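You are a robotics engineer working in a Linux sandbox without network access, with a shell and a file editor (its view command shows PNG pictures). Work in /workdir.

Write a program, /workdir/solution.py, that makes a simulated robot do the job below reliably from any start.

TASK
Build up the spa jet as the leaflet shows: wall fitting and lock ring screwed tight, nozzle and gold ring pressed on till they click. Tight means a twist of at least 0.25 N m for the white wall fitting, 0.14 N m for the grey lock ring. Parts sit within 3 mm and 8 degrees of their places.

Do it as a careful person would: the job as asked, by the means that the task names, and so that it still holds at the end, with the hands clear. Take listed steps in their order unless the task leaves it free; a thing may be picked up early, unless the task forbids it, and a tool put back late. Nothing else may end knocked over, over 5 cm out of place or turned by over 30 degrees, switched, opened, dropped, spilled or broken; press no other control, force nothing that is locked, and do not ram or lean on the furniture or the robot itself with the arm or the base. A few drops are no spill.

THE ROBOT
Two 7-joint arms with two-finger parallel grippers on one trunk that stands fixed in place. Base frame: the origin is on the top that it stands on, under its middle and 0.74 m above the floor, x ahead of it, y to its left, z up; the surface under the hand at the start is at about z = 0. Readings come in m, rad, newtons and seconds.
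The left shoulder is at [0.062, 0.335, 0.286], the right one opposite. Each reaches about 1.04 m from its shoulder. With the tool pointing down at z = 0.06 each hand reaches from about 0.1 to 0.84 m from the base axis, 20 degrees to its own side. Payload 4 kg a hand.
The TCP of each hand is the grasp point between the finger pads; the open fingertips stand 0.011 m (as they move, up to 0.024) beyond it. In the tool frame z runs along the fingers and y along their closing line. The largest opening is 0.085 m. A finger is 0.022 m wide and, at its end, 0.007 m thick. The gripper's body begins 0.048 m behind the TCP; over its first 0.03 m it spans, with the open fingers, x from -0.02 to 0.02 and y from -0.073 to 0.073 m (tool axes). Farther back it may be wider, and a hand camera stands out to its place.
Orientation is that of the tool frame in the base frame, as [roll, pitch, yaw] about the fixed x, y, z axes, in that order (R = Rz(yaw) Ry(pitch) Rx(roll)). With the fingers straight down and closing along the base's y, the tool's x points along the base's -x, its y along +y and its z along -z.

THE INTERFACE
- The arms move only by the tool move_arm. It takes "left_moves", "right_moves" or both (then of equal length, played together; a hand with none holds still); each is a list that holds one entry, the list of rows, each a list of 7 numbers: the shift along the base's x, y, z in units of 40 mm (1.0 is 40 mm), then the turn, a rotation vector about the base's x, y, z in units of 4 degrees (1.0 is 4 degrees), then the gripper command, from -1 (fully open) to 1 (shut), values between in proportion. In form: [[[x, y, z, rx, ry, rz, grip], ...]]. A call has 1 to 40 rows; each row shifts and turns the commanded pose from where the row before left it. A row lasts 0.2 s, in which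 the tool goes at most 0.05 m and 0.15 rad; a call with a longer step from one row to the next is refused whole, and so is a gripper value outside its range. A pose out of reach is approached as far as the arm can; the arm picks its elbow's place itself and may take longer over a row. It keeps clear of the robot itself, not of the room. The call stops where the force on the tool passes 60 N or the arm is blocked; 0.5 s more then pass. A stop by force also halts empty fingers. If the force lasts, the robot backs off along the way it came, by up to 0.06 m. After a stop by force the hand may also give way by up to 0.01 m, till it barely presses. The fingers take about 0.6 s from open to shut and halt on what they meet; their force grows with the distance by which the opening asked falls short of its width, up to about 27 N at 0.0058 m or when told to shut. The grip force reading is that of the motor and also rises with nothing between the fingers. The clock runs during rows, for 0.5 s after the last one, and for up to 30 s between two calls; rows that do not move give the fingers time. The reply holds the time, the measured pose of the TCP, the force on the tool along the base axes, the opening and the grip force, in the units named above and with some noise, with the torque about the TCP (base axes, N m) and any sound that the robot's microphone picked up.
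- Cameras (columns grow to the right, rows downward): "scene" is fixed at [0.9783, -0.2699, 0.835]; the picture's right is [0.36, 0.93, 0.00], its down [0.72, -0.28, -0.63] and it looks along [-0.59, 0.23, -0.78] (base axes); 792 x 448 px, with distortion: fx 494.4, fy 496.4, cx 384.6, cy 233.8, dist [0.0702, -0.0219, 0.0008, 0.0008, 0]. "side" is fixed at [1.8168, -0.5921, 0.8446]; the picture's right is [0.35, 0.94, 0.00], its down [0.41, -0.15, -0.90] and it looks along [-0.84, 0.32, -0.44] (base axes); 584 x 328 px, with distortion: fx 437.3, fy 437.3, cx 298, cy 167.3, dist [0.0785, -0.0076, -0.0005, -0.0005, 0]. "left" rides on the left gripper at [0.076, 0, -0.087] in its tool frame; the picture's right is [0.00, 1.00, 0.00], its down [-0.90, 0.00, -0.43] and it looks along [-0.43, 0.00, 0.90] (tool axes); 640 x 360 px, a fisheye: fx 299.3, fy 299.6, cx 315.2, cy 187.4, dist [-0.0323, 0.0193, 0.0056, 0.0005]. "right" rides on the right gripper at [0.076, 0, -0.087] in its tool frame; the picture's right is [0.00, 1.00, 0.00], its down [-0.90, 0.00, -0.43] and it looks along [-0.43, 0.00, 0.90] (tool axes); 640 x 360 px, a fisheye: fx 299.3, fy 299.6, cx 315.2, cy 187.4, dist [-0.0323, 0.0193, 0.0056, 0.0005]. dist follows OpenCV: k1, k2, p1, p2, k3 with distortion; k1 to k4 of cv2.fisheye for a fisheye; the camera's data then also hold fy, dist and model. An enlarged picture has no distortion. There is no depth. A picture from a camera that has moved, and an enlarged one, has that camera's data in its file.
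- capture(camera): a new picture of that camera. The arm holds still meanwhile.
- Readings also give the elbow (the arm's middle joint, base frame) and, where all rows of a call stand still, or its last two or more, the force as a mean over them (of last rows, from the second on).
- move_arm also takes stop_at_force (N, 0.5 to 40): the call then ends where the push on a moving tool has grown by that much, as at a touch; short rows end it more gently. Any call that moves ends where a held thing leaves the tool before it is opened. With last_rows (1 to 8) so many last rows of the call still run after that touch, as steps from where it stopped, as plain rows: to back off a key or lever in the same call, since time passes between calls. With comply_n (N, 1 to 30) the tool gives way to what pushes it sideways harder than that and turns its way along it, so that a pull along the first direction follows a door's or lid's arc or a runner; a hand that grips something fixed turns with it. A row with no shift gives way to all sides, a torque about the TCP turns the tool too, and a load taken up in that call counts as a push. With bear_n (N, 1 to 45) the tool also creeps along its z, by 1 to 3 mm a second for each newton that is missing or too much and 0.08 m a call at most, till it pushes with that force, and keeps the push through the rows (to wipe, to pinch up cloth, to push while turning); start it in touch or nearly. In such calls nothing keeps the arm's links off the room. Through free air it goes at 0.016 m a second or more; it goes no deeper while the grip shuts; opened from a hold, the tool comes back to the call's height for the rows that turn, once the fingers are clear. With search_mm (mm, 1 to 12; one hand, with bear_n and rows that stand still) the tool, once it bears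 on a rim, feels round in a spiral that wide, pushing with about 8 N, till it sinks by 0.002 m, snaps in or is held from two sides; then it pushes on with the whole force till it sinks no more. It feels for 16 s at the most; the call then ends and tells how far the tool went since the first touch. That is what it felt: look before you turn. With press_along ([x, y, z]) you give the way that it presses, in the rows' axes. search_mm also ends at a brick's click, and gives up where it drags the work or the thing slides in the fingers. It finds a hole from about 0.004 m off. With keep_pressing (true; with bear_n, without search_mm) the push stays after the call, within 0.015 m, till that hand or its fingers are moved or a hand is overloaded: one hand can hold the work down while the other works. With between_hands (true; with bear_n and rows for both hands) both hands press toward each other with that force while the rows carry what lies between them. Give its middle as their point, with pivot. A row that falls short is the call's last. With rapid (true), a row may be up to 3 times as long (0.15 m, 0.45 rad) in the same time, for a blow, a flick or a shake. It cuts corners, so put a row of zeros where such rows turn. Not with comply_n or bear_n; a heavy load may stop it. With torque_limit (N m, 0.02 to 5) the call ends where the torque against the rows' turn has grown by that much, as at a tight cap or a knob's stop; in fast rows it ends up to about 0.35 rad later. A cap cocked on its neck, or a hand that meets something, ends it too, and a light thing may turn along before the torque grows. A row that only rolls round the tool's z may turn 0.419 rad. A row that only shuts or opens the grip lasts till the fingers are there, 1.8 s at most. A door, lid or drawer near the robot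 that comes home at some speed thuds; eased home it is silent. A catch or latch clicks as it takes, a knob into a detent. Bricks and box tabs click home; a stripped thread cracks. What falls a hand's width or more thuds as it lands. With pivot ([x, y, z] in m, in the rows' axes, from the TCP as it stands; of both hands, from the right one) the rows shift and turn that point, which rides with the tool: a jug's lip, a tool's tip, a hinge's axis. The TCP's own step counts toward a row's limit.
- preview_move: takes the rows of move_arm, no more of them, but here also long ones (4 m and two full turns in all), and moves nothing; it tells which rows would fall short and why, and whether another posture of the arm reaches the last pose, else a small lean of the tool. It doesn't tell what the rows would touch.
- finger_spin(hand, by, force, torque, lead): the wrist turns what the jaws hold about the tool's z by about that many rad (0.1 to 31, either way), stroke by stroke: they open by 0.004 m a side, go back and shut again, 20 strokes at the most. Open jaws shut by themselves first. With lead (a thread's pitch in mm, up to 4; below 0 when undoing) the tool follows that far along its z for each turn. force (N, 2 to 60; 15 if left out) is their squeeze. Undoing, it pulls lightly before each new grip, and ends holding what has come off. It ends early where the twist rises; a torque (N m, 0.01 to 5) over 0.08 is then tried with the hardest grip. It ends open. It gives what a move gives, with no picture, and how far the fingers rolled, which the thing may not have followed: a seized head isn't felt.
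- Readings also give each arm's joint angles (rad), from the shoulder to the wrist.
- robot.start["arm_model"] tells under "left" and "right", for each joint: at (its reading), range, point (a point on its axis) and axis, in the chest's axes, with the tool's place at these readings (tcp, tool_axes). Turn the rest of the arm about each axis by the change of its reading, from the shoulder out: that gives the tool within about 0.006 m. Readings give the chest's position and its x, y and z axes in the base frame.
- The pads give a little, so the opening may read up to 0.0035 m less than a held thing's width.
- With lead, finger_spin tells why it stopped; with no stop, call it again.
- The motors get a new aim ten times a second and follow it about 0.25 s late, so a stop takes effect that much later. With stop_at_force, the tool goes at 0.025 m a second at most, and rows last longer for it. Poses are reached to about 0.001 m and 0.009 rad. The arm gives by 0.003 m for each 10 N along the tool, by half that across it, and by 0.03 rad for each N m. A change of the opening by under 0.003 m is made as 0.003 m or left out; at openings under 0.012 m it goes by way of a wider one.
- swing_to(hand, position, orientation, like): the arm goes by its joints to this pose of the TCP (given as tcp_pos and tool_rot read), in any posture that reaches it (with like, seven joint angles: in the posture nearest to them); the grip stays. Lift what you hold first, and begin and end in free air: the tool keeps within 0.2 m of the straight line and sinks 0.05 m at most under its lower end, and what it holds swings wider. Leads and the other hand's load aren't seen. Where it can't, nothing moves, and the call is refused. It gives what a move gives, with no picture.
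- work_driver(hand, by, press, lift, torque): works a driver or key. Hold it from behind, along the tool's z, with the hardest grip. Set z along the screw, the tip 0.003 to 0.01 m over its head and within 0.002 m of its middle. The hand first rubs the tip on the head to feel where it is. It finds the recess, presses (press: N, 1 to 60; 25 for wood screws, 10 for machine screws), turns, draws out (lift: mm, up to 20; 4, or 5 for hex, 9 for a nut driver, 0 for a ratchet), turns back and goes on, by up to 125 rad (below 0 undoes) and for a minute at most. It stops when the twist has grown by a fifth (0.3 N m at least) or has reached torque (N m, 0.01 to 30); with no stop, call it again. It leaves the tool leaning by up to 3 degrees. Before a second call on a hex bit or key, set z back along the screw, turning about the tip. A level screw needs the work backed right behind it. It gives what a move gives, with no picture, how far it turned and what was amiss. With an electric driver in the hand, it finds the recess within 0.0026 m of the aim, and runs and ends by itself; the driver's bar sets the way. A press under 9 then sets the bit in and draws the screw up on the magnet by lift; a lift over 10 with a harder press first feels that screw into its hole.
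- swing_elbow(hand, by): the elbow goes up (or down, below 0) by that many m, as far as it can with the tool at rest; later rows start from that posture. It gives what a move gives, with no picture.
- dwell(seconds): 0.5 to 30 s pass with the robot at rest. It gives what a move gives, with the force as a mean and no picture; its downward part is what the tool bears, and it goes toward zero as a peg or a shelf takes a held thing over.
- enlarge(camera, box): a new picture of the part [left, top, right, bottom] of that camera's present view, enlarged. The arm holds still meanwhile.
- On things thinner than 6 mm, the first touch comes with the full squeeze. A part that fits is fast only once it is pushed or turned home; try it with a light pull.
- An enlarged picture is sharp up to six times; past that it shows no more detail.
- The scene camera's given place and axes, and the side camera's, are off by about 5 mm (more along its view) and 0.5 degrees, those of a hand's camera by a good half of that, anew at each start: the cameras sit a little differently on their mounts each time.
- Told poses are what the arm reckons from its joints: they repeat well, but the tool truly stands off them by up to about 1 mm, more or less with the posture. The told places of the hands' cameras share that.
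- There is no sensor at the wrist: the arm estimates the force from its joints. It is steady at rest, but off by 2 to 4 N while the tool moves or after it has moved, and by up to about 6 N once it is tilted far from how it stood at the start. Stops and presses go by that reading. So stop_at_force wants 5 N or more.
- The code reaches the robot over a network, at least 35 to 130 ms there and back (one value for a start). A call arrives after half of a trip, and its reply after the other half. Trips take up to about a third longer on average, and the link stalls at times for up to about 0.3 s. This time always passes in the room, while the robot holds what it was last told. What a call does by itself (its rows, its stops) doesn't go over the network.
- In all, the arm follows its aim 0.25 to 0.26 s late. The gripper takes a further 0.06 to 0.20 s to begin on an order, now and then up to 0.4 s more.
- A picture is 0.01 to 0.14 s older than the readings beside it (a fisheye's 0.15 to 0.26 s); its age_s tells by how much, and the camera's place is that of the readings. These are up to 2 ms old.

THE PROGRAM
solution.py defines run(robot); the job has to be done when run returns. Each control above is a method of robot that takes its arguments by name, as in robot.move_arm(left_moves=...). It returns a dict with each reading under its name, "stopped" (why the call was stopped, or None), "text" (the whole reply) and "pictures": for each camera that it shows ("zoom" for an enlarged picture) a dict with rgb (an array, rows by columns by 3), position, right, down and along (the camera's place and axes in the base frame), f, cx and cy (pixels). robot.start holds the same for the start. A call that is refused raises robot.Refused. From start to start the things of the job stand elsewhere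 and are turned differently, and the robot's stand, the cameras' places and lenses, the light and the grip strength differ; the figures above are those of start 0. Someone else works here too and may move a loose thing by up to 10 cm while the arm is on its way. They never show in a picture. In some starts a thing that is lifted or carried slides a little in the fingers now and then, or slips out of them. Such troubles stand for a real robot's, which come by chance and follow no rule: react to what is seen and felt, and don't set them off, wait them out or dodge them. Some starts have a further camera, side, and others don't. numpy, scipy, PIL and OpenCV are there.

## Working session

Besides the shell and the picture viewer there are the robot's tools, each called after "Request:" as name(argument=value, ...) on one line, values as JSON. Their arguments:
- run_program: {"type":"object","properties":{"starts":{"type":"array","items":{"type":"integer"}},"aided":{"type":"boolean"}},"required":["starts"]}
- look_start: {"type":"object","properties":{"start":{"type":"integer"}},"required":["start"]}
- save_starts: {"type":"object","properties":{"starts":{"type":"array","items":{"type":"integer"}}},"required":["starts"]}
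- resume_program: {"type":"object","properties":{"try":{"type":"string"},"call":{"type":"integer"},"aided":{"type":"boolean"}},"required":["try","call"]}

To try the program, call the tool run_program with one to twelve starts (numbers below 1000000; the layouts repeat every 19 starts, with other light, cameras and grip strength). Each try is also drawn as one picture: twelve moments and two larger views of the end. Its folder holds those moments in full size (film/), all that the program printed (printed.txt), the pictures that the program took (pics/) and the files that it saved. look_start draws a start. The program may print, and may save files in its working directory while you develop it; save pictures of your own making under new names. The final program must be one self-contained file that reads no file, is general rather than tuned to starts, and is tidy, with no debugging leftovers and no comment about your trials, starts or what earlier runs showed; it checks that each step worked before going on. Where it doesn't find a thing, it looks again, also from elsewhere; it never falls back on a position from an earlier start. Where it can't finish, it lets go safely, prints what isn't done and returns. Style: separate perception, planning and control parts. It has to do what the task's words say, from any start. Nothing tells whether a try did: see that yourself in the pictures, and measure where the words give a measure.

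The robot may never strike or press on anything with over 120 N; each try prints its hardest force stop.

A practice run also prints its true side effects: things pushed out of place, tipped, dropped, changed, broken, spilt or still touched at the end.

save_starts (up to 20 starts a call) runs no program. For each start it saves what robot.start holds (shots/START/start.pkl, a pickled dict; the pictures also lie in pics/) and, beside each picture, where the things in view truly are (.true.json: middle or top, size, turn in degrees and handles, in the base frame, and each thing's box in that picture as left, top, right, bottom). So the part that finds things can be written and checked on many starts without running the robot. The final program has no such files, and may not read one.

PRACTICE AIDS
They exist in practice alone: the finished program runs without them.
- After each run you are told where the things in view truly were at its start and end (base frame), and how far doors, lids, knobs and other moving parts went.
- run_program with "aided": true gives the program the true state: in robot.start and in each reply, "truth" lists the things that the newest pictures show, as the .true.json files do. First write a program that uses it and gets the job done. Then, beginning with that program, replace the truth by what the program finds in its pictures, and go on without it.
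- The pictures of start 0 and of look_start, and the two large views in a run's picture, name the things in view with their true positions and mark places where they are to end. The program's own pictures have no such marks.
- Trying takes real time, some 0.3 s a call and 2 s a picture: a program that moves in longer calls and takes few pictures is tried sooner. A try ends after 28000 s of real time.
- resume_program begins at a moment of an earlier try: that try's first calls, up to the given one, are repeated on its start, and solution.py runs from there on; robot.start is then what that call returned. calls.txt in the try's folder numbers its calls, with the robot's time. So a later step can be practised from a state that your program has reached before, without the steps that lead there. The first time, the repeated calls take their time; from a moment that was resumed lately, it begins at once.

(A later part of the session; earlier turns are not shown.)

View /workdir/v/a.png

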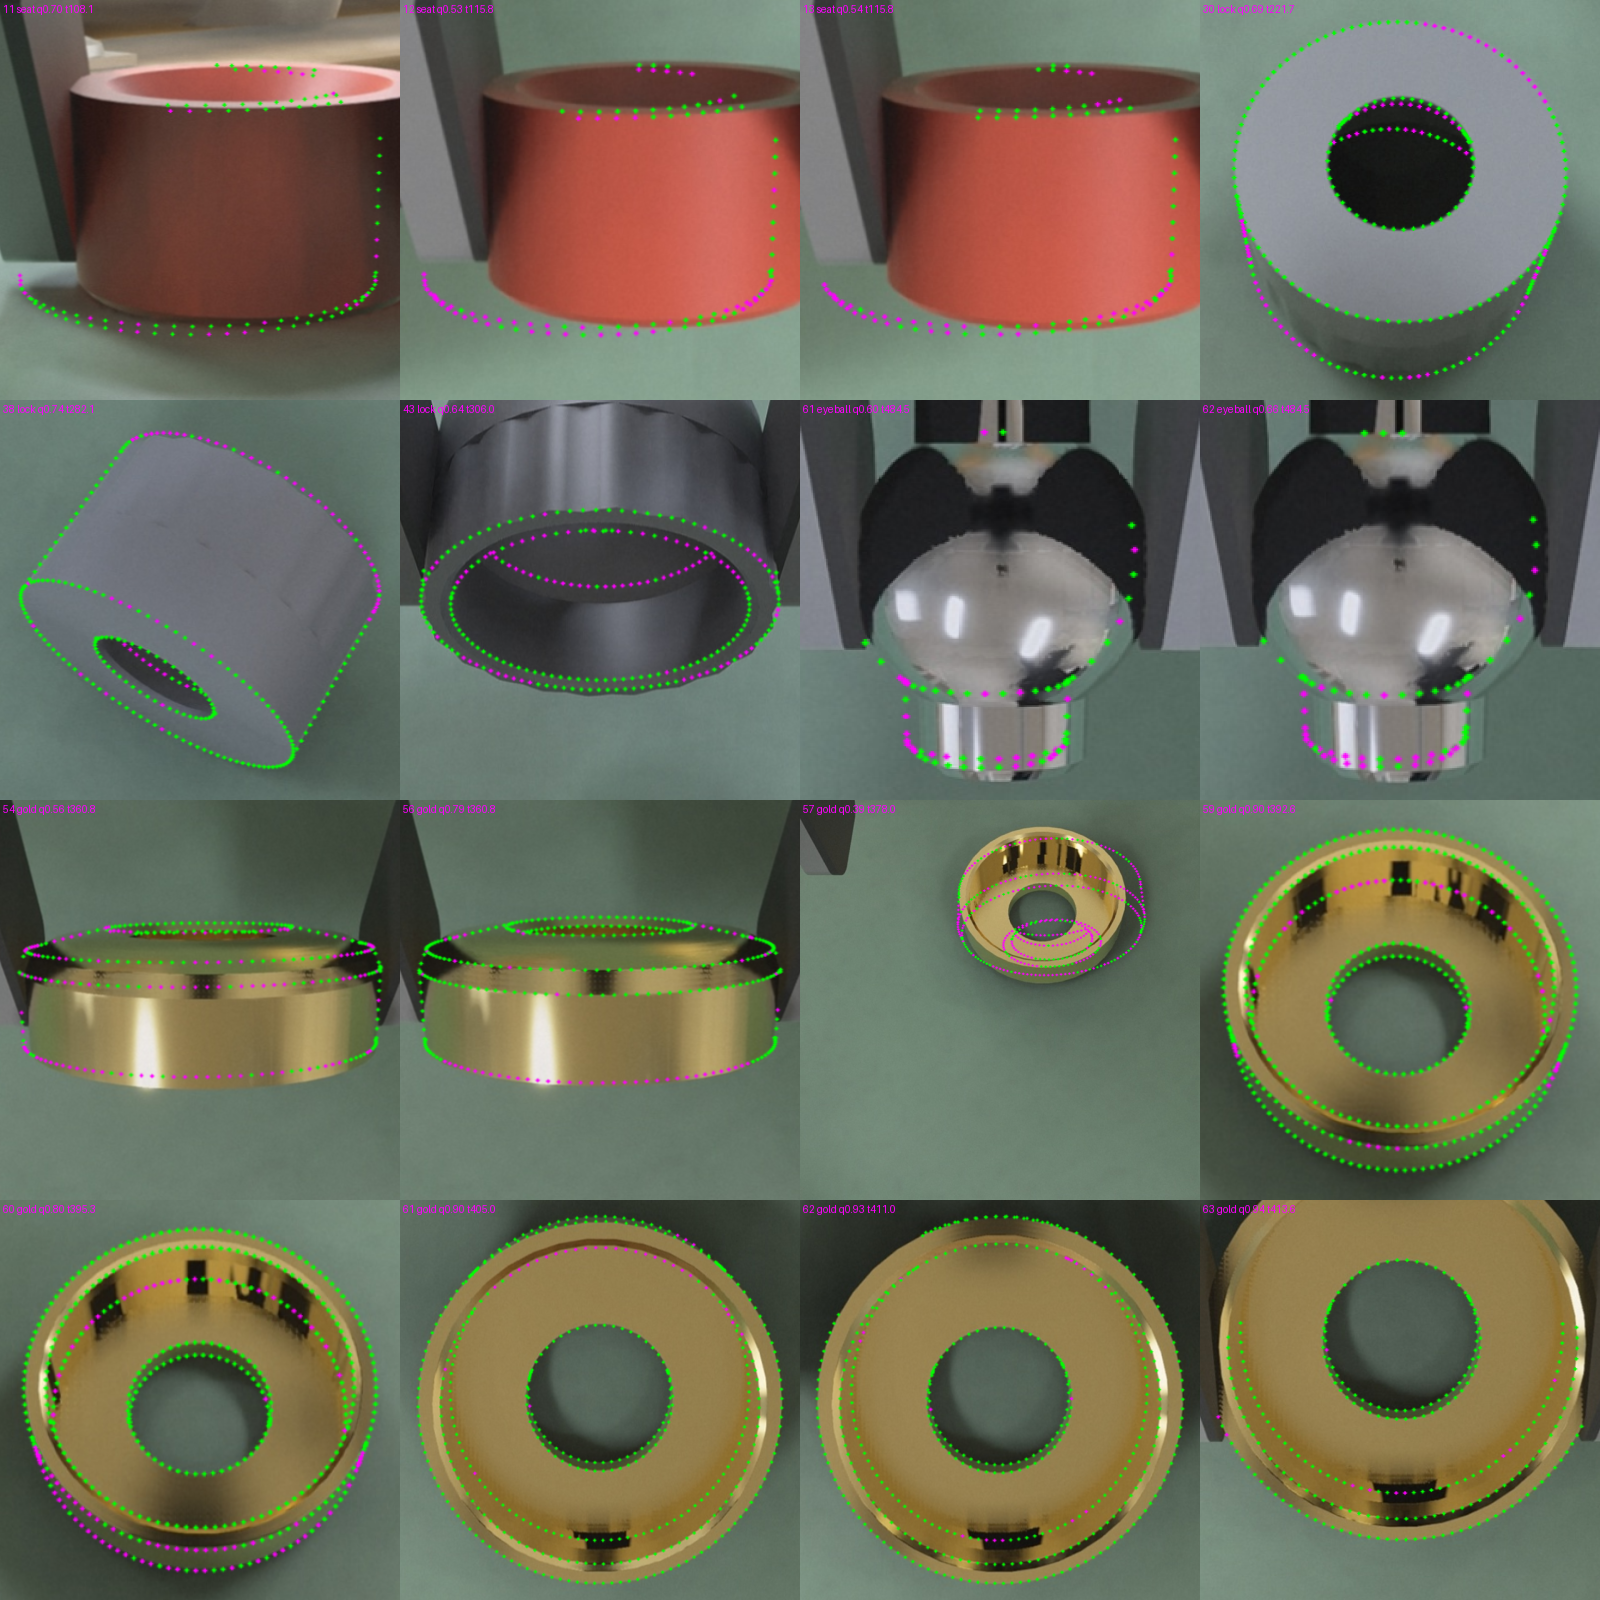

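```bash
cd /workdir && ls && wc -l src/*.py && cat build.sh && cat src/a_base.py src/b_models.py
```

```text
__pycache__
build.sh
dev
mont.py
pics
runs
sh.py
shots
solution.py
src
start0
v
    97 src/a_base.py
   242 src/b_models.py
   515 src/c_perception.py
   419 src/d_planning.py
   257 src/e_control.py
   509 src/f_job.py
  2039 total
#!/bin/bash
cd /workdir; cat src/[a-z]_*.py "$@" > solution.py; python3 -m py_compile solution.py
"""Builds up the spa jet: nozzle, gasket, wall fitting, ball seat, eyeball, lock ring, gold ring.

The file has five parts: the models of things and tool, perception, planning, control, and the job.
Lengths are in metres and angles in radians, in the robot's base frame unless a name says otherwise.
A tool pose is (x, y, z, yaw, lean): the jaws' closing line is always level, yaw is the heading of
the hand's camera, and lean tips the fingers from straight down toward that heading.
"""
import contextlib
import copy
import math
from dataclasses import dataclass, field

import cv2
import numpy as np
from scipy.optimize import least_squares
from scipy.spatial.transform import Rotation

MM = 0.001
DEG = math.pi / 180
UP = np.array([0.0, 0.0, 1.0])
HANDS = ("left", "right")

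FULL_OPENING = 0.085
PAD_HALF_WIDTH = 0.011
ARM_GIVE = 0.0007  # along the tool, for each newton
CAMERA_IN_TOOL = np.array([0.076, 0.0, -0.087])
CAMERA_AXES = np.array([[0.0, -0.902, -0.431], [1.0, 0.0, 0.0], [0.0, -0.431, 0.902]])


class Trouble(Exception):
    """A step did not work out."""


class OutOfReach(Trouble):
    """There is no safe route for a move."""


class Lost(Trouble):
    """A thing can't be found, so that trying again is of no use."""


def unit(vector):
    return np.asarray(vector, float) / np.linalg.norm(vector)


def heading(angle):
    return np.array([math.cos(angle), math.sin(angle), 0.0])


def wrap(angle):
    return (angle + math.pi) % (2 * math.pi) - math.pi


def turn(rotation_vector):
    return Rotation.from_rotvec(rotation_vector).as_matrix()


def ring(radius, height, count):
    angles = (np.arange(count) + 0.5) * 2 * math.pi / count
    return np.column_stack([radius * np.cos(angles), radius * np.sin(angles), np.full(count, height)])


def lattice(*values):
    """All combinations of the values, one to a row."""
    return np.stack(np.meshgrid(*values, indexing="ij"), -1).reshape(-1, len(values))


def tool_axes(yaw, lean):
    """The tool's x, y and z as the columns of a matrix (or of many, for arrays of angles)."""
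    cy, sy, cl, sl = np.broadcast_arrays(np.cos(yaw), np.sin(yaw), np.cos(lean), np.sin(lean))
    x = np.stack([-cy * cl, -sy * cl, -sl], -1)
    y = np.stack([-sy, cy, 0 * cy], -1)
    z = np.stack([cy * sl, sy * sl, -cl], -1)
    return np.stack([x, y, z], -1)


def pose_at(point, yaw, lean, in_tool=(0, 0, 0)):
    """The tool pose that puts a point of the tool frame at a point of the base frame."""
    return np.array([*(np.asarray(point) - tool_axes(yaw, lean) @ in_tool), yaw, lean])


def shifted(pose, shift):
    return np.array([*(pose[:3] + shift), *pose[3:]])


def backed_off(pose, distance):
    return shifted(pose, -distance * tool_axes(*pose[3:])[:, 2])


def fingertip_reach(opening):
    """How far the fingertips stand beyond the TCP: they swing forward as the jaws close."""
    return math.sqrt(0.057 ** 2 - (opening / 2 - 0.0052) ** 2) - 0.0326


def tips_at(point, yaw, opening):
    """The pose, pointing straight down, with a point midway between the fingertips."""
    return pose_at(point, yaw, 0, [0, 0, fingertip_reach(opening)])


# ======================================================================================
# Models of the things
# ======================================================================================

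TABLE, RED, BLUE, GOLD, WOOD, WHITE, GREY, BLACK, HIDDEN = range(9)


class Shape:
    """A turned part. Its outline is (radius, height) in mm, from the foot up the outside and down the inside."""
    CELL = 0.2 * MM
    SPACING = 1.5 * MM

    def __init__(self, outline, colours=(), tilts=(0,), plain_below=-1):
        self.outline = np.array(outline, float) * MM
        self.radius, self.height = self.outline.max(0)
        self.colours, self.tilts = colours, np.array(tilts) * DEG
        solid = np.zeros((int(self.height / self.CELL) + 5, int(self.radius / self.CELL) + 5), np.uint8)
        cv2.fillPoly(solid, [np.round(self.outline / self.CELL).astype(np.int32) + [0, 2]], 1)
        self.solid = cv2.erode(solid, np.ones((3, 3), np.uint8)).astype(bool)
        sides = np.roll(self.outline, -1, 0) - self.outline
        lengths, slopes = np.linalg.norm(sides, axis=1), np.arctan2(sides[:, 1], sides[:, 0])
        faces = np.array([[*(corner + share * side), *side[::-1] * [1, -1] / length]
                          for corner, side, length in zip(self.outline, sides, lengths)
                          for share in np.arange(0.5, max(1, length / self.SPACING)) * min(1, self.SPACING / length)])
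        self.faces = faces[(np.abs(faces[:, 2]) > 0.05) & (faces[:, 1] > plain_below * MM)]
        sharp = (np.abs(wrap(slopes - np.roll(slopes, 1))) > 20 * DEG) & (self.outline[:, 1] > plain_below * MM)
        self.creases = np.vstack([ring(radius, height, math.ceil(2 * math.pi * radius / self.SPACING))
                                  for radius, height in self.outline[sharp]])

    def contains(self, points):
        rows = np.clip((points[..., 2] / self.CELL + 2.5).astype(int), 0, len(self.solid) - 1)
        columns = np.minimum((np.hypot(points[..., 0], points[..., 1]) / self.CELL + 0.5).astype(int),
                             self.solid.shape[1] - 1)
        return self.solid[rows, columns]

    def edges(self, eye):
        """Points on the creases and on the silhouette as seen from an eye, and the edges' directions there."""
        radius, height, outward, upward = self.faces.T
        cosine = (radius - upward * (eye[2] - height) / outward) / max(math.hypot(*eye[:2]), 1e-6)
        grazing = np.abs(cosine) < 1
        angles = math.atan2(eye[1], eye[0]) + np.outer([1, -1], np.arccos(cosine[grazing])).ravel()
        faces = np.tile(self.faces[grazing], (2, 1))
        radial = np.column_stack([np.cos(angles), np.sin(angles), 0 * angles])
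        points, normals = (radial * faces[:, [index]] + UP * faces[:, [index + 1]] for index in (0, 2))
        directions = np.vstack([np.cross(UP, self.creases), np.cross(normals, eye - points)])
        return np.vstack([self.creases, points]), directions

    def mirror_edges(self, eye, up):
        """Points where a shiny part stops mirroring the table that it lies on, and the edges' directions there."""
        radial = ring(1.0, 0.0, 180)
        points, normals = (radial * self.faces[:, index, None, None] + UP * self.faces[:, index + 1, None, None]
                           for index in (0, 2))
        rays = (eye - points) / np.linalg.norm(eye - points, axis=2, keepdims=True)
        facing = (normals * rays).sum(2)
        skyward = 2 * facing * (normals @ up) - rays @ up > -0.03
        edge = (skyward != np.roll(skyward, 1, 1)) & (facing > 0)
        points, normals, rays, facing = points[edge], normals[edge], rays[edge], facing[edge]
        directions = np.cross(normals, (normals @ up)[:, None] * rays + facing[:, None] * up)
        directions[np.abs(normals[:, 2]) < 0.01] = UP
        return points, directions

    def foot_level(self, tilt):
        """How high the middle of the foot is over what the part rests on."""
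        return (self.outline[:, 0] * math.sin(tilt) - self.outline[:, 1] * math.cos(tilt)).max()


BALL = [(12.5 * math.sin(angle), 16.8 - 12.5 * math.cos(angle)) for angle in np.linspace(34, 146, 13) * DEG]
SHAPES = {
    "body": Shape([(6.1, 55), (22, 55), (22, 79), (29, 79), (29, 84), (22.2, 84), (22.2, 86), (21.2, 87), (19.7, 87),
                   (18.8, 86.2), (18.8, 66), (7.6, 66), (6.1, 64.4)], plain_below=60),
    "nozzle": Shape([(3, 0), (4.7, 0), (5.8, 1), (5.8, 11.2), (8.2, 11.2), (8.2, 17.2), (6, 17.2), (6, 33.2), (5.2, 34),
                     (3, 34)], (BLUE,), (90, 0, 180)),
    "gasket": Shape([(23.4, 0), (29, 0), (29, 5), (23.4, 5), (22.6, 4.1), (22.6, 0.9)], (BLACK,)),
    "fitting": Shape([(14.4, 0), (17.4, 0), (18.6, 1.1), (18.6, 14.8), (28.2, 14.8), (28.2, 20.8), (20.6, 20.8),
                      (20.6, 33.7), (19.6, 34.8), (17.2, 34.8), (16.4, 33.8), (16.4, 20.8), (9.4, 20.8), (9.4, 14.6),
                      (14.4, 14.6)], (WHITE,), (0, 180, 55, 121)),
    "seat": Shape([(7.7, 0), (15.3, 0), (16.05, 0.9), (16.05, 18), (12.8, 18), (7.7, 13)], (RED,), (0, 180, 90)),
    "eyeball": Shape([(4.4, 0), (5.9, 0), (6.9, 1), *BALL, (6.9, 41), (5.9, 42), (4.4, 42)],
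                     (WHITE, GREY, BLACK, WOOD, GOLD), (0, 103, 180, 68)),
    "lock": Shape([(21, 0), (25, 0), (25, 29.5), (11, 29.5), (13, 24), (21, 18)], (GREY,), (0, 180, 90)),
    "gold": Shape([(25.3, 0), (28.9, 0), (28.9, 11.8), (27.6, 14.8), (15, 17.8), (12.4, 16.5), (12.4, 11.3), (25.3, 11.3)],
                  (GOLD,), (0, 180, 90)),
}
FLANGE_HEIGHT = 0.084
# Boxes as half length, half width and height. The air pipe runs beside the water pipe, on the body's left.
BOARD, BLOCK, REST = (0.085, 0.05, 0.012), (0.07, 0.03, 0.015), (0.04, 0.018, 0.008)
WATER_PIPE, AIR_PIPE = (0.071, 0.018, 0.05), (0.051, 0.011, 0.06)
AIR_PIPE_OFFSET = 0.027
PARTS = ("nozzle", "gasket", "fitting", "seat", "eyeball", "lock", "gold")


@dataclass
class Thing:
    """Where a part is: the middle of its foot, the direction from its foot to its top, and how sure that is."""
    name: str
    foot: np.ndarray
    axis: np.ndarray = field(default_factory=UP.copy)
    doubt: float = 0.0

    @property
    def shape(self):
        return SHAPES[self.name]

    @property
    def middle(self):
        return self.at(self.shape.height / 2)

    @property
    def tilt(self):
        return math.acos(np.clip(self.axis[2], -1, 1))

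    @property
    def top(self):
        return self.foot[2] + self.shape.foot_level(math.pi - self.tilt)

    @property
    def bottom(self):
        return self.foot[2] - self.shape.foot_level(self.tilt)

    @property
    def direction(self):
        """The heading that its top is tilted toward."""
        return math.atan2(self.axis[1], self.axis[0])

    @property
    def resting_tilt(self):
        """The nearest of the tilts that it can rest with."""
        return self.shape.tilts[np.abs(self.shape.tilts - self.tilt).argmin()]

    @property
    def spread(self):
        """The radius about its middle that it may take up on the table."""
        return math.hypot(self.shape.radius, math.sin(self.tilt) * self.shape.height / 2) + self.doubt

    @property
    def balls(self):
        """Points round it, as small balls."""
        outline = cv2.convexHull(np.float32(self.shape.outline))[:, 0]
        points = np.vstack([ring(radius, height, 8) for radius, height in outline[:: len(outline) // 5 + 1]])
        return np.column_stack([self.foot + points @ self.axes.T, np.full(len(points), 0.0005)])

    @property
    def axes(self):
        across = unit(np.cross(self.axis, np.eye(3)[np.abs(self.axis).argmin()]))
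        return np.column_stack([across, np.cross(self.axis, across), self.axis])

    def at(self, height):
        return self.foot + height * self.axis

    def moved(self, rotation, shift):
        return Thing(self.name, rotation @ self.foot + shift, rotation @ self.axis, self.doubt)

    def shifted(self, shift):
        return self.moved(np.eye(3), shift)

    def turned(self, rotation_vector, pivot):
        rotation = turn(rotation_vector)
        return self.moved(rotation, pivot - rotation @ pivot)


def resting(name, middle, tilt=0.0, direction=0.0, level=0.0):
    """A part that rests with its middle over a point, its top tilted toward a direction."""
    shape, axis = SHAPES[name], math.sin(tilt) * heading(direction) + math.cos(tilt) * UP
    return Thing(name, np.array([*(middle[:2] - axis[:2] * shape.height / 2), level + shape.foot_level(tilt)]), axis)


def gap_to_box(balls, place, half_length, half_width, height):
    x, y, yaw = place
    dx, dy = balls[..., 0] - x, balls[..., 1] - y
    sides = np.stack([np.abs(dx * math.cos(yaw) + dy * math.sin(yaw)) - half_length,
                      np.abs(dy * math.cos(yaw) - dx * math.sin(yaw)) - half_width, balls[..., 2] - height])
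    return np.linalg.norm(np.maximum(sides, 0), axis=0) + np.minimum(sides.max(0), 0) - balls[..., 3]


def gap_to_cylinder(balls, centre, radius, height):
    sides = np.stack([np.hypot(balls[..., 0] - centre[0], balls[..., 1] - centre[1]) - radius, balls[..., 2] - height])
    return np.linalg.norm(np.maximum(sides, 0), axis=0) + np.minimum(sides.max(0), 0) - balls[..., 3]


class Scene:
    """What is known of the table. Places are (x, y, yaw); the yaws of leaflet and wall point to their backs."""

    def __init__(self):
        self.table = self.body = self.block = self.rest = self.leaflet = self.wall = None
        self.things = {}
        self.stack = [Thing("body", np.zeros(3))]

    @property
    def stack_top(self):
        return max(thing.top for thing in self.stack)

    @property
    def supports(self):
        """The flat things that a part may lie on, by name, each as its place and its box."""
        flats = {"board": (self.body, BOARD), "block": (self.block, BLOCK), "rest": (self.rest, REST)}
        return {name: flat for name, flat in flats.items() if flat[0] is not None}

    @property
    def pipes(self):
        return [(self.body, WATER_PIPE), (self.body + AIR_PIPE_OFFSET * heading(self.body[2] + math.pi / 2), AIR_PIPE)]

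    def levels_near(self, point, reach):
        """The heights of the supports within reach of a point, and the table's."""
        ball = np.array([*point[:2], 0, reach])
        return [box[2] for place, box in self.supports.values() if gap_to_box(ball, place, *box) < 0] + [0.0]

    def room_to_walls(self, balls):
        room = np.full(balls.shape[:-1], 1.0)
        if self.wall is not None:
            room = (self.wall[:2] - balls[..., :2]) @ heading(self.wall[2])[:2] - balls[..., 3] - 0.015
        if self.leaflet is not None:
            offset = balls[..., :2] - self.leaflet[:2]
            back, along = offset @ heading(self.leaflet[2])[:2], offset @ heading(self.leaflet[2] + math.pi / 2)[:2]
            z = balls[..., 2]
            section = np.maximum.reduce([0.495 * z - 0.869 * (back + 0.096), back - 0.096, z - 0.265])
            sides = np.stack([section, np.abs(along) - 0.21])
            wedge = np.linalg.norm(np.maximum(sides, 0), axis=0) + np.minimum(sides.max(0), 0)
            room = np.minimum(room, wedge - balls[..., 3] - 0.012)
        return room

    def room_to_body(self, balls):
        return np.minimum.reduce([gap_to_box(balls, place, *box) - 0.003 for place, box in self.pipes]
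                                 + [gap_to_cylinder(balls, self.body, 0.029, self.stack_top) - 0.005])

    def props_up(self, thing):
        """Whether a part could stay as it is: only one that leans on something can be askew or off the table."""
        room = self.room(thing.balls, [thing.name]).min()
        lies = thing.bottom < 0.003 and abs(thing.tilt - thing.resting_tilt) < 12 * DEG
        return thing.bottom > -0.003 and room > -0.016 and (lies or room < 0.003)

    def room(self, balls, ignore=()):
        """Room that each ball has to spare beside the safety margins; below 0 it is too close."""
        gaps = [self.room_to_walls(balls)]
        gaps += [gap_to_box(balls, place, *box) - 0.003 for name, (place, box) in self.supports.items() if name not in ignore]
        if self.body is not None:
            gaps.append(self.room_to_body(balls))
        for name, thing in self.things.items():
            if name not in ignore:
                gaps.append(gap_to_cylinder(balls, thing.middle, thing.spread, thing.top) - 0.004)
        return np.minimum.reduce(gaps)
```

```bash
cd /workdir && cat src/d_planning.py
```

```text
# ======================================================================================
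# Planning
# ======================================================================================

WRIST_TO_TCP = 0.31
ROUTES_AT_ONCE = 48
PLAIN_POSTURES = np.array([[0, 0, 0, 1.3, 0, 1.3, roll] for roll in (2.4, -0.7)])


def winding(postures):
    """By how much shoulder or wrist have turned over, which leaves the arm little of its range."""
    return np.maximum(np.abs(postures[..., [0, 2, 4]]) - 1.7, 0).sum(-1) + np.maximum(-postures[..., 5], 0)


class Chain:
    """Kinematics of one arm, for many postures at once."""

    def __init__(self, start, hand):
        model = start["arm_model"][hand]
        origin, chest = np.array(start["chest position"]), np.array(start["chest axes"]).T
        self.zero = np.array(model["at"])
        self.low, self.high = np.array(model["range"]).T
        self.points = np.array(model["point"]) @ chest.T + origin
        self.axes = np.array([unit(chest @ axis) for axis in model["axis"]])
        self.tcp = chest @ model["tcp"] + origin
        self.tool = Rotation.from_matrix(chest @ np.array(model["tool_axes"]).T).as_matrix()
        self.cross = np.array([np.cross(np.eye(3), axis) for axis in self.axes])

    def forward(self, postures):
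        """TCP, tool axes, joint points and joint axes."""
        angles = np.atleast_2d(postures) - self.zero
        rotation, offset = np.tile(np.eye(3), (len(angles), 1, 1)), np.zeros((len(angles), 3))
        points, axes = [], []
        for point, axis, cross, angle in zip(self.points, self.axes, self.cross, angles.T[:, :, None, None]):
            points.append(rotation @ point + offset)
            axes.append(rotation @ axis)
            rotation = rotation @ (np.eye(3) + np.sin(angle) * cross + (1 - np.cos(angle)) * (cross @ cross))
            offset = points[-1] - rotation @ point
        return rotation @ self.tcp + offset, rotation @ self.tool, np.stack(points, 1), np.stack(axes, 1)

    def follow(self, postures, poses, rounds=3):
        """The postures that reach the poses with the least joint motion, and by how much they miss."""
        wanted = tool_axes(poses[:, 3], poses[:, 4])
        for remaining in range(rounds, -1, -1):
            tcp, tool, points, axes = self.forward(postures)
            error = np.hstack([poses[:, :3] - tcp, 0.15 * np.cross(tool, wanted, axis=1).sum(2)])
            if not remaining:
                return postures, np.linalg.norm(error, axis=1)
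            jacobian = np.concatenate([np.cross(axes, tcp[:, None] - points), 0.3 * axes], 2)
            normal = jacobian.transpose(0, 2, 1) @ jacobian + 2e-4 * np.eye(6)
            postures = postures + np.clip((jacobian @ np.linalg.solve(normal, error[..., None]))[..., 0], -0.4, 0.4)

    def limit_margin(self, postures):
        return np.minimum(postures - self.low, self.high - postures).min(-1)

    def link_balls(self, postures):
        """Balls (x, y, z, radius) that cover the arm from its shoulder to its wrist."""
        points = self.forward(postures)[2]
        share = np.linspace(0, 1, 7)[1:, None]
        upper = points[:, 1:2] + share * (points[:, 3:4] - points[:, 1:2])
        fore = points[:, 3:4] + share * (points[:, 5:6] - points[:, 3:4])
        centres = np.concatenate([upper, fore], 1)
        return np.concatenate([centres, np.full((*centres.shape[:2], 1), 0.062)], 2)

    def column_balls(self):
        x, y = self.points[0, :2]
        return np.array([[x, y, z, 0.055] for z in np.arange(0.0, 0.2, 0.03)]
                        + [[x, y, z, 0.066] for z in (0.22, 0.26, 0.3)])


def hand_balls(opening):
    """Balls that cover fingers, gripper, cameras and wrist, in the tool frame."""
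    tip, half = fingertip_reach(opening), opening / 2
    balls = [[0.082, 0, -0.097, 0.024], [0.055, 0, -0.112, 0.014], [-0.048, 0, -0.095, 0.024],
             [-0.048, 0, -0.12, 0.024], [0, 0, -0.09, 0.028], [0, 0, -0.122, 0.042]]
    balls += [[0, 0, z, 0.048] for z in (-0.16, -0.2, -0.24, -0.28)]
    for side in (-1, 1):
        for x in (-0.0075, 0.0075):
            balls += [[x, side * (half + 0.0035), tip - back, 0.0035] for back in (0.0035, 0.012, 0.022, 0.032)]
        balls += [[0, side * (half + 0.006), tip - back, 0.008] for back in (0.014, 0.026)]
        balls += [[0, side * (half + 0.012), tip - 0.048, 0.016], [0, side * 0.02, -0.068, 0.021],
                  [0, side * (0.04 + 0.4 * half), tip - 0.07, 0.018], [0, side * 0.05, -0.085, 0.02],
                  [0.058, side * 0.025, -0.15, 0.026]]
    return np.array(balls)


def carried(balls, poses):
    """Balls of the tool frame as they stand in the base frame at each of the poses."""
    centres = poses[:, None, :3] + balls[:, :3] @ tool_axes(poses[:, 3], poses[:, 4]).transpose(0, 2, 1)
    return np.concatenate([centres, np.broadcast_to(balls[:, 3:], (*centres.shape[:2], 1))], 2)


def room_above_table(balls, poses):
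    return (carried(balls, poses)[..., 2] - balls[:, 3] - np.where(balls[:, 3] > 0.01, 0.004, 0)).min(1)


MAST_BALLS = np.array([[-0.18 * share, 0, 0.1 + 0.65 * share, 0.028] for share in np.linspace(0, 1, 20)]
                      + [[0, 0, z, 0.05] for z in (0.01, 0.04, 0.07)]
                      + [[x, 0, 0.1, 0.034] for x in (-0.07, -0.035, 0.02, 0.05)] + [[-0.15, 0, 0.85, 0.1]])


def gap_to_balls(balls, others):
    flat = balls.reshape(-1, 4)
    squares = (flat[:, :3] ** 2).sum(1)[:, None] + (others[:, :3] ** 2).sum(1) - 2 * flat[:, :3] @ others[:, :3].T
    gaps = (np.sqrt(np.maximum(squares, 0)) - others[:, 3]).min(1) - flat[:, 3]
    return gaps.reshape(balls.shape[:-1])


@dataclass
class Route:
    """Tool poses to pass in straight lines, what speaks against them, and the number of the goal they lead to."""
    poses: np.ndarray
    cost: float
    choice: int


class Planner:
    """Chooses, among the ways to do a step, the one that keeps best clear of limits and obstacles."""

    def __init__(self, start, scene):
        self.chains = {hand: Chain(start, hand) for hand in HANDS}
        self.first_postures = {hand: np.array(start[f"{hand}_joint angles"]) for hand in HANDS}
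        self.scene = scene

    def robot_balls(self, hand, posture, opening=FULL_OPENING):
        chain = self.chains[hand]
        tcp, tool = (value[0] for value in chain.forward(posture)[:2])
        in_tool = hand_balls(opening)
        gripper = np.column_stack([tcp + in_tool[:, :3] @ tool.T, in_tool[:, 3]])
        return np.vstack([chain.column_balls(), chain.link_balls(posture)[0], gripper[in_tool[:, 3] > 0.007]])

    def hand_room(self, poses, balls, ignore):
        """Room that the hand has to spare among the things on the table, at each pose."""
        above_table = room_above_table(balls, poses)
        return np.where(above_table < 0, above_table, self.scene.room(carried(balls, poses), ignore).min(1))

    def robot_room(self, hand, postures, poses, balls, other):
        """Room to spare between the arm and the rest of the robot, the wall and the leaflet."""
        chain = self.chains[hand]
        links, gripper = chain.link_balls(postures), carried(balls[balls[:, 3] > 0.007], poses)
        fixed = np.vstack([MAST_BALLS, other])
        own = np.minimum(gap_to_balls(gripper, chain.column_balls()).min(1),
                         gap_to_balls(links[:, 8:], chain.column_balls()).min(1))
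        upper_arm = np.linalg.norm(gripper[:, :, None, :3] - links[:, None, :3, :3], axis=3) - gripper[:, :, None, 3]
        robot = np.minimum.reduce([own, upper_arm.min((1, 2)) - 0.06, gap_to_balls(links, fixed).min(1),
                                   gap_to_balls(gripper, fixed).min(1)])
        return np.minimum(robot - 0.008, self.scene.room_to_walls(links).min(1))

    def judge(self, hand, postures, poses, balls, other, ignore):
        """For postures at poses: the room to spare, the margin to the joints' limits, and how awkward they are."""
        near_things, near_robot = self.hand_room(poses, balls, ignore), self.robot_room(hand, postures, poses, balls, other)
        margins = self.chains[hand].limit_margin(postures)
        strains = (3 * np.maximum(0, 0.35 - margins) + np.maximum(0, 0.5 - postures[:, 3])
                   + np.maximum(0, 0.35 - np.abs(postures[:, 5]))
                   + 60 * np.maximum(0, 0.015 - near_things) + 20 * np.maximum(0, 0.05 - near_robot))
        return np.minimum(near_things, near_robot), margins, strains

    def awkwardness(self, poses, balls):
        """How awkward each pose is for the arm that it suits better; 4 if neither can take it."""
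        least = np.full(len(poses), 4.0)
        for hand, other in (HANDS, HANDS[::-1]):
            fine = self.plausible(hand, poses[:, None], balls)
            if fine.any():
                postures, miss = self.chains[hand].follow(np.tile(self.first_postures[hand], (fine.sum(), 1)), poses[fine], 12)
                rooms, margins, strains = self.judge(hand, postures, poses[fine], balls, self.chains[other].column_balls(), ())
                least[fine] = np.minimum(least[fine], np.where((miss < 0.002) & (rooms > 0) & (margins > 0.1), strains, 4))
        return least

    def trace(self, hand, posture, routes, balls, other, ignore=()):
        """Follows routes (route, corner, pose) as the arm would. Gives their costs.

        A route that begins too close to something or to a joint's limit passes if it gets no closer.
        """
        count = len(routes)
        alive, postures, costs = np.arange(count), np.tile(posture, (count, 1)), np.zeros(count)
        room, margin, _ = self.judge(hand, postures[:1], routes[:1, 0], balls, other, ignore)
        rooms, margins = np.full(count, room[0] - 0.002), np.full(count, margin[0] - 0.12)
        for corner in range(1, routes.shape[1]):
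            legs = routes[:, corner] - routes[:, corner - 1]
            steps = math.ceil(np.abs(legs[alive] / [0.025, 0.025, 0.025, 0.2, 0.12]).max(initial=0.01))
            worst = np.zeros(count)
            least_room, least_margin = np.minimum(rooms - 0.001, 0), np.minimum(margins - 0.02, 0.08)
            for share in np.linspace(0, 1, steps + 1)[1:]:
                if not len(alive):
                    break
                poses = routes[alive, corner - 1] + share * legs[alive]
                reached, miss = self.chains[hand].follow(postures[alive], poses)
                rooms[alive], margins[alive], strains = self.judge(hand, reached, poses, balls, other, ignore)
                jump = np.abs(reached - postures[alive]).max(1)
                worst[alive], postures[alive] = np.maximum(worst[alive], strains), reached
                alive = alive[(miss < 0.002) & (reached[:, 3] > 0.16) & (jump < 0.7)
                              & (margins > least_margin)[alive] & (rooms > least_room)[alive]]
            costs += worst / 2 + 0.6 * np.linalg.norm(legs[:, :3], axis=1) + 0.06 * np.abs(legs[:, 3:]).sum(1)
        costs += winding(postures)
        costs[np.setdiff1d(np.arange(count), alive)] = np.inf
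        return costs

    def unwinding(self, hand, posture, poses, other):
        """Postures in short steps that lead to a plain one at one of the poses, well clear of everything; or None."""
        chain, poses = self.chains[hand], np.repeat(poses, len(PLAIN_POSTURES), axis=0)
        ends, misses = chain.follow(np.resize(PLAIN_POSTURES, (len(poses), 7)), poses, 12)
        ends = ends[(misses < 0.002) & (winding(ends) == 0) & (chain.limit_margin(ends) > 0.3)]
        fixed, links = np.vstack([MAST_BALLS, other]), len(chain.column_balls())
        for end in sorted(ends, key=lambda end: np.abs(end - posture).sum()):
            balls = np.array([self.robot_balls(hand, step) for step in np.linspace(posture, end, 24)[1:]])
            moving, gripper = balls[:, links:], balls[:, links + 12:]
            if min(self.scene.room(moving).min(), (moving[..., 2] - moving[..., 3]).min(), gap_to_balls(moving, fixed).min(),
                   gap_to_balls(gripper, chain.column_balls()).min()) > 0.025:
                return np.linspace(posture, end, math.ceil(np.abs(end - posture).max() / 0.5) + 1)[1:]
        return None

    def stretch(self, hand, poses):
        """The line from the arm's shoulder to its wrist at each pose."""
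        wrists = poses[..., :3] - WRIST_TO_TCP * tool_axes(poses[..., 3], poses[..., 4])[..., 2]
        return wrists - self.chains[hand].points[1]

    def plausible(self, hand, goals, balls, ignore=()):
        """Tells quickly which goals (a goal is a run of poses) are in reach and clear of the things."""
        stretch = np.linalg.norm(self.stretch(hand, goals), axis=2)
        fine = (stretch.min(1) > 0.27) & (stretch.max(1) < 0.728)
        if fine.any():
            room = self.hand_room(goals[fine].reshape(-1, 5), balls, ignore)
            fine[fine] = room.reshape(-1, goals.shape[1]).min(1) > 0
        return fine

    def corners(self, hand, pose, goal, rise, bend):
        """A route's corners: it rises, crosses by way of a middle, and comes down on the goal's first pose."""
        height = min(max(pose[2], goal[0, 2], min(pose[2], goal[0, 2]) + rise), 0.2 + rise)
        leave, arrive = (shifted(end, max(height - end[2], 0) * UP) for end in (pose, goal[0]))
        between = np.array([leave, (leave + arrive) / 2 + bend, arrive])
        stretch = self.stretch(hand, between)
        length, ends = np.linalg.norm(stretch, axis=1), np.linalg.norm(self.stretch(hand, np.array([pose, goal[0]])), axis=1)
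        allowed = np.clip(length, np.minimum(0.36, [ends[0], 1, ends[1]]), np.maximum(0.69, [ends[0], 0, ends[1]]))
        between[:, :3] += stretch * (allowed / length - 1)[:, None]
        return np.vstack([pose, between, goal])

    def best_route(self, hand, posture, pose, goals, balls, other, ignore=(), penalties=0.0):
        """The cheapest route found from a pose to one of the goals, or None. Plain routes are tried first."""
        goals = np.array(goals, float)
        penalties = np.broadcast_to(penalties, len(goals))
        sense = -np.sign(self.chains[hand].forward(posture)[3][0, 6] @ tool_axes(*pose[3:])[:, 2])
        targets = []
        for choice in np.flatnonzero(self.plausible(hand, goals, balls, ignore)):
            for lap in (0, -2 * math.pi, 2 * math.pi):
                sweep = wrap(goals[choice, 0, 3] - pose[3]) + lap
                if abs(posture[6] + sense * sweep) < 4.4:
                    targets.append((choice, goals[choice] + [0, 0, 0, pose[3] + sweep - goals[choice, 0, 3], 0]))
        if not targets:
            return None
        targets.sort(key=lambda target: penalties[target[0]])
        chance, best = np.random.default_rng(0), None
        for attempt in range(8):
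            if attempt < 2:
                batch = [(*target, 0.09 * attempt, 0) for target in targets[:ROUTES_AT_ONCE]]
            else:
                batch = [(*targets[int(len(targets) * chance.random() ** 2)], chance.uniform(0, 0.22),
                          chance.normal(0, [0.1, 0.1, 0.07, 0.5, 0.3])) for _ in range(ROUTES_AT_ONCE)]
            options = np.array([self.corners(hand, pose, *entry[1:]) for entry in batch])
            costs = self.trace(hand, posture, options, balls, other, ignore) + penalties[[entry[0] for entry in batch]]
            index = costs.argmin()
            if costs[index] < (best.cost if best else np.inf):
                best = Route(options[index], costs[index], batch[index][0])
            if best and best.cost < penalties[targets[0][0]] + 1.0 + 0.5 * attempt:
                break
        return best


# ---- Grasps and set-downs ------------------------------------------------------------

# For each part: its width in the jaws, the height of its waist, and that of the fingertips when it is fitted.
HOLDS = {"nozzle": (0.012, 0.028, 0.027), "gasket": (0.008, 0.003, 0.0), "fitting": (0.0564, 0.0175, 0.0135),
         "seat": (0.0315, 0.009, 0.0125), "eyeball": (0.0138, 0.0173, 0.030), "lock": (0.049, 0.016, 0.008),
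         "gold": (0.0575, 0.006, 0.002)}
GASKET_WALL = 0.0248
UPRIGHT = 20 * DEG
# The tilts, in degrees, that a part can be set down with on its way to standing upright.
HALFWAY_TILTS = {"nozzle": [90], "gasket": [], "fitting": [55, 121], "seat": [90], "eyeball": [103], "lock": [90],
                 "gold": [60, 78]}
YAWS = np.arange(24) * 15 * DEG
LEANS = np.array([0, -15, 15, -30, 30, -42, 42, -52, 52]) * DEG


@dataclass
class Grasp:
    """A tool pose round a part, the width that it finds and the opening that it comes with.

    The next tilt is what the part is to be set down with; None if it can go onto the body as it is held.
    """
    pose: np.ndarray
    width: float
    opening: float
    next_tilt: float = None
    penalty: float = 0.0


def opening_for(name):
    return 0.02 if name == "gasket" else 2 * SHAPES[name].radius + 0.012


def in_tool_at(thing, pose):
    axes = tool_axes(*pose[3:])
    return thing.moved(axes.T, -axes.T @ pose[:3])


def pads_over(point, floor, yaw, lean, width, side=0):
    """The pose at which the pads cover a point, with their lowest corner just clear of the floor under it."""
    low_side = 0.008 * np.clip(lean / (30 * DEG), -1, 1)
    clear = floor + (0.0 if side else 0.0018) + (PAD_HALF_WIDTH - abs(low_side)) * abs(math.sin(lean))
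    return pose_at([*point[:2], max(point[2] - 0.008, clear)], yaw, lean, [low_side, side * GASKET_WALL, fingertip_reach(width)])


def grasps_across(thing, yaw, lean, **more):
    """The grasp across a part's waist; for the gasket, the grasps on its wall to either side."""
    width, waist, tip_height = HOLDS[thing.name]
    sides = (-1, 1) if thing.name == "gasket" else (0,)
    if thing.tilt < UPRIGHT and lean == 0:
        poses = [pose_at(thing.at(tip_height), yaw, 0, [0, side * GASKET_WALL, fingertip_reach(width)]) for side in sides]
    else:
        width = 2 * thing.shape.radius if thing.name == "eyeball" else width
        poses = [pads_over(thing.at(waist), thing.bottom, yaw, lean, width, side) for side in sides]
    return [Grasp(pose, width, opening_for(thing.name), **more) for pose in poses]


def level_yaws(thing):
    """The yaws at which the jaws close square to a part's axis."""
    return YAWS if math.sin(thing.tilt) < 0.14 else thing.direction + np.array([0, math.pi])


def fitting_grasps(thing):
    """Grasps from straight above on an upright part."""
    return [grasp for yaw in level_yaws(thing) for grasp in grasps_across(thing, yaw, 0)]


def righting_grasps(thing):
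    """Leaning grasps that turn a part upright, or part of the way there."""
    grasps, directions = [], YAWS if math.sin(thing.tilt) < 0.14 else [thing.direction]
    for next_tilt in np.array([0, *HALFWAY_TILTS[thing.name]]) * DEG:
        swing = thing.tilt - next_tilt
        if UPRIGHT <= swing < 125 * DEG:
            for direction, sense, offset in lattice(directions, [1, -1], np.array([0, 7, -7, 14, -14]) * DEG):
                grasps += grasps_across(thing, direction + (sense < 0) * math.pi, sense * (offset - swing / 2),
                                        next_tilt=next_tilt, penalty=5 * abs(offset) + 2 * next_tilt)
    ends = np.array([set_down_pose(in_tool_at(thing, grasp.pose), np.zeros(3), 0, grasp.next_tilt) for grasp in grasps])
    rooms = room_above_table(hand_balls(opening_for(thing.name)), ends.reshape(-1, 5))
    return [grasp for grasp, room in zip(grasps, rooms) if room > 0.001]


def useful_grasps(thing):
    return fitting_grasps(thing) if thing.tilt < UPRIGHT else righting_grasps(thing)


def fetching_grasps(thing):
    """Grasps with which a part can be brought to a better place as it lies."""
    return [grasp for lean in LEANS for yaw in level_yaws(thing)
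            for grasp in grasps_across(thing, yaw, lean, next_tilt=thing.resting_tilt, penalty=4 * abs(lean))]


def endwise_grasps(thing):
    """Grasps on the two ends of a lying part."""
    length = thing.shape.height * math.sin(thing.tilt) + 0.002
    return [Grasp(pads_over(thing.middle, thing.bottom, thing.direction + side, lean, length), length, length + 0.012,
                  thing.resting_tilt, 4 * abs(lean))
            for lean in LEANS for side in (math.pi / 2, -math.pi / 2) if math.sin(thing.tilt) > 0.94]


def approach(grasp, thing):
    """The pose from which the jaws come down round a part, and the grasp's own."""
    tips = grasp.pose[2] - fingertip_reach(grasp.opening) * math.cos(grasp.pose[4])
    lift = max(thing.top - tips, 0) + 0.012 + PAD_HALF_WIDTH * abs(math.sin(grasp.pose[4]))
    return [shifted(backed_off(grasp.pose, 0.01), lift * UP), shifted(grasp.pose, 0.002 * UP)]


def upright_lean(held):
    """The lean of the tool at which a held part (given in the tool frame) stands upright."""
    return math.atan2(-held.axis[0], -held.axis[2])


def free_spots(scene, shoulders, count=8):
    """Places on the table with much room round them, where a hand can work from straight above."""
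    spots = on_table(scene.table, 0.025, border=0.12)
    balls = np.column_stack([spots[:, :2], np.zeros((len(spots), 2))])
    room = np.minimum(scene.room(balls), gap_to_balls(balls, np.vstack([MAST_BALLS, [[*at[:2], 0, 0.1] for at in shoulders]])))
    distances = np.array([np.linalg.norm(spots[:, :2] - at[:2], axis=1) for at in shoulders])
    worth = np.minimum(room, 0.1) - 0.5 * np.maximum(np.abs(distances - 0.45).min(0) - 0.06, 0) \
        - 0.05 * np.linalg.norm(spots[:, :2] - scene.body[:2], axis=1)
    chosen = []
    while len(chosen) < count and worth.max() > 0:
        chosen.append(spots[worth.argmax()])
        worth[np.linalg.norm(spots - chosen[-1], axis=1) < 0.09] = 0
    return chosen


def set_down_pose(held, spot, yaw, tilt):
    """The tool pose at which a held part rests on a spot with a tilt."""
    if abs(held.axis[1]) > 0.7:
        lean = math.atan2(-held.middle[0], 0.016)
    else:
        lean = min((wrap(upright_lean(held) - sense * tilt) for sense in (1, -1)), key=abs)
    thing = held.moved(tool_axes(yaw, lean), np.zeros(3))
    return np.array([*(spot[:2] - thing.middle[:2]), -thing.bottom, yaw, lean])


def set_down_choices(planner, held, tilt):
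    """Spots and yaws for setting down a held part, with how awkward each leaves it for the next grasp."""
    spots = free_spots(planner.scene, [chain.points[1] for chain in planner.chains.values()])
    choices, penalties = [(spot, yaw) for spot in spots for yaw in YAWS], []
    model = resting(held.name, np.zeros(3), tilt, 0.0)
    grasps = useful_grasps(model) or fetching_grasps(model)
    poses, extras = np.array([grasp.pose for grasp in grasps]), np.array([grasp.penalty for grasp in grasps])
    lying = math.sin(tilt) > 0.14
    for spot in spots:
        places = [[*spot[:2], held.moved(tool_axes(*set_down_pose(held, spot, yaw, tilt)[3:]), 0).direction]
                  for yaw in (YAWS if lying else YAWS[:1])]
        next_poses = np.concatenate([placed(poses, places), poses[:, 3:] + np.array(places)[:, None, 2:] * [1, 0]], axis=2)
        strains = planner.awkwardness(next_poses.reshape(-1, 5), hand_balls(grasps[0].opening)).reshape(len(places), -1)
        penalties += list(np.broadcast_to((strains + extras).min(1), len(YAWS)))
    return choices, np.array(penalties)
```

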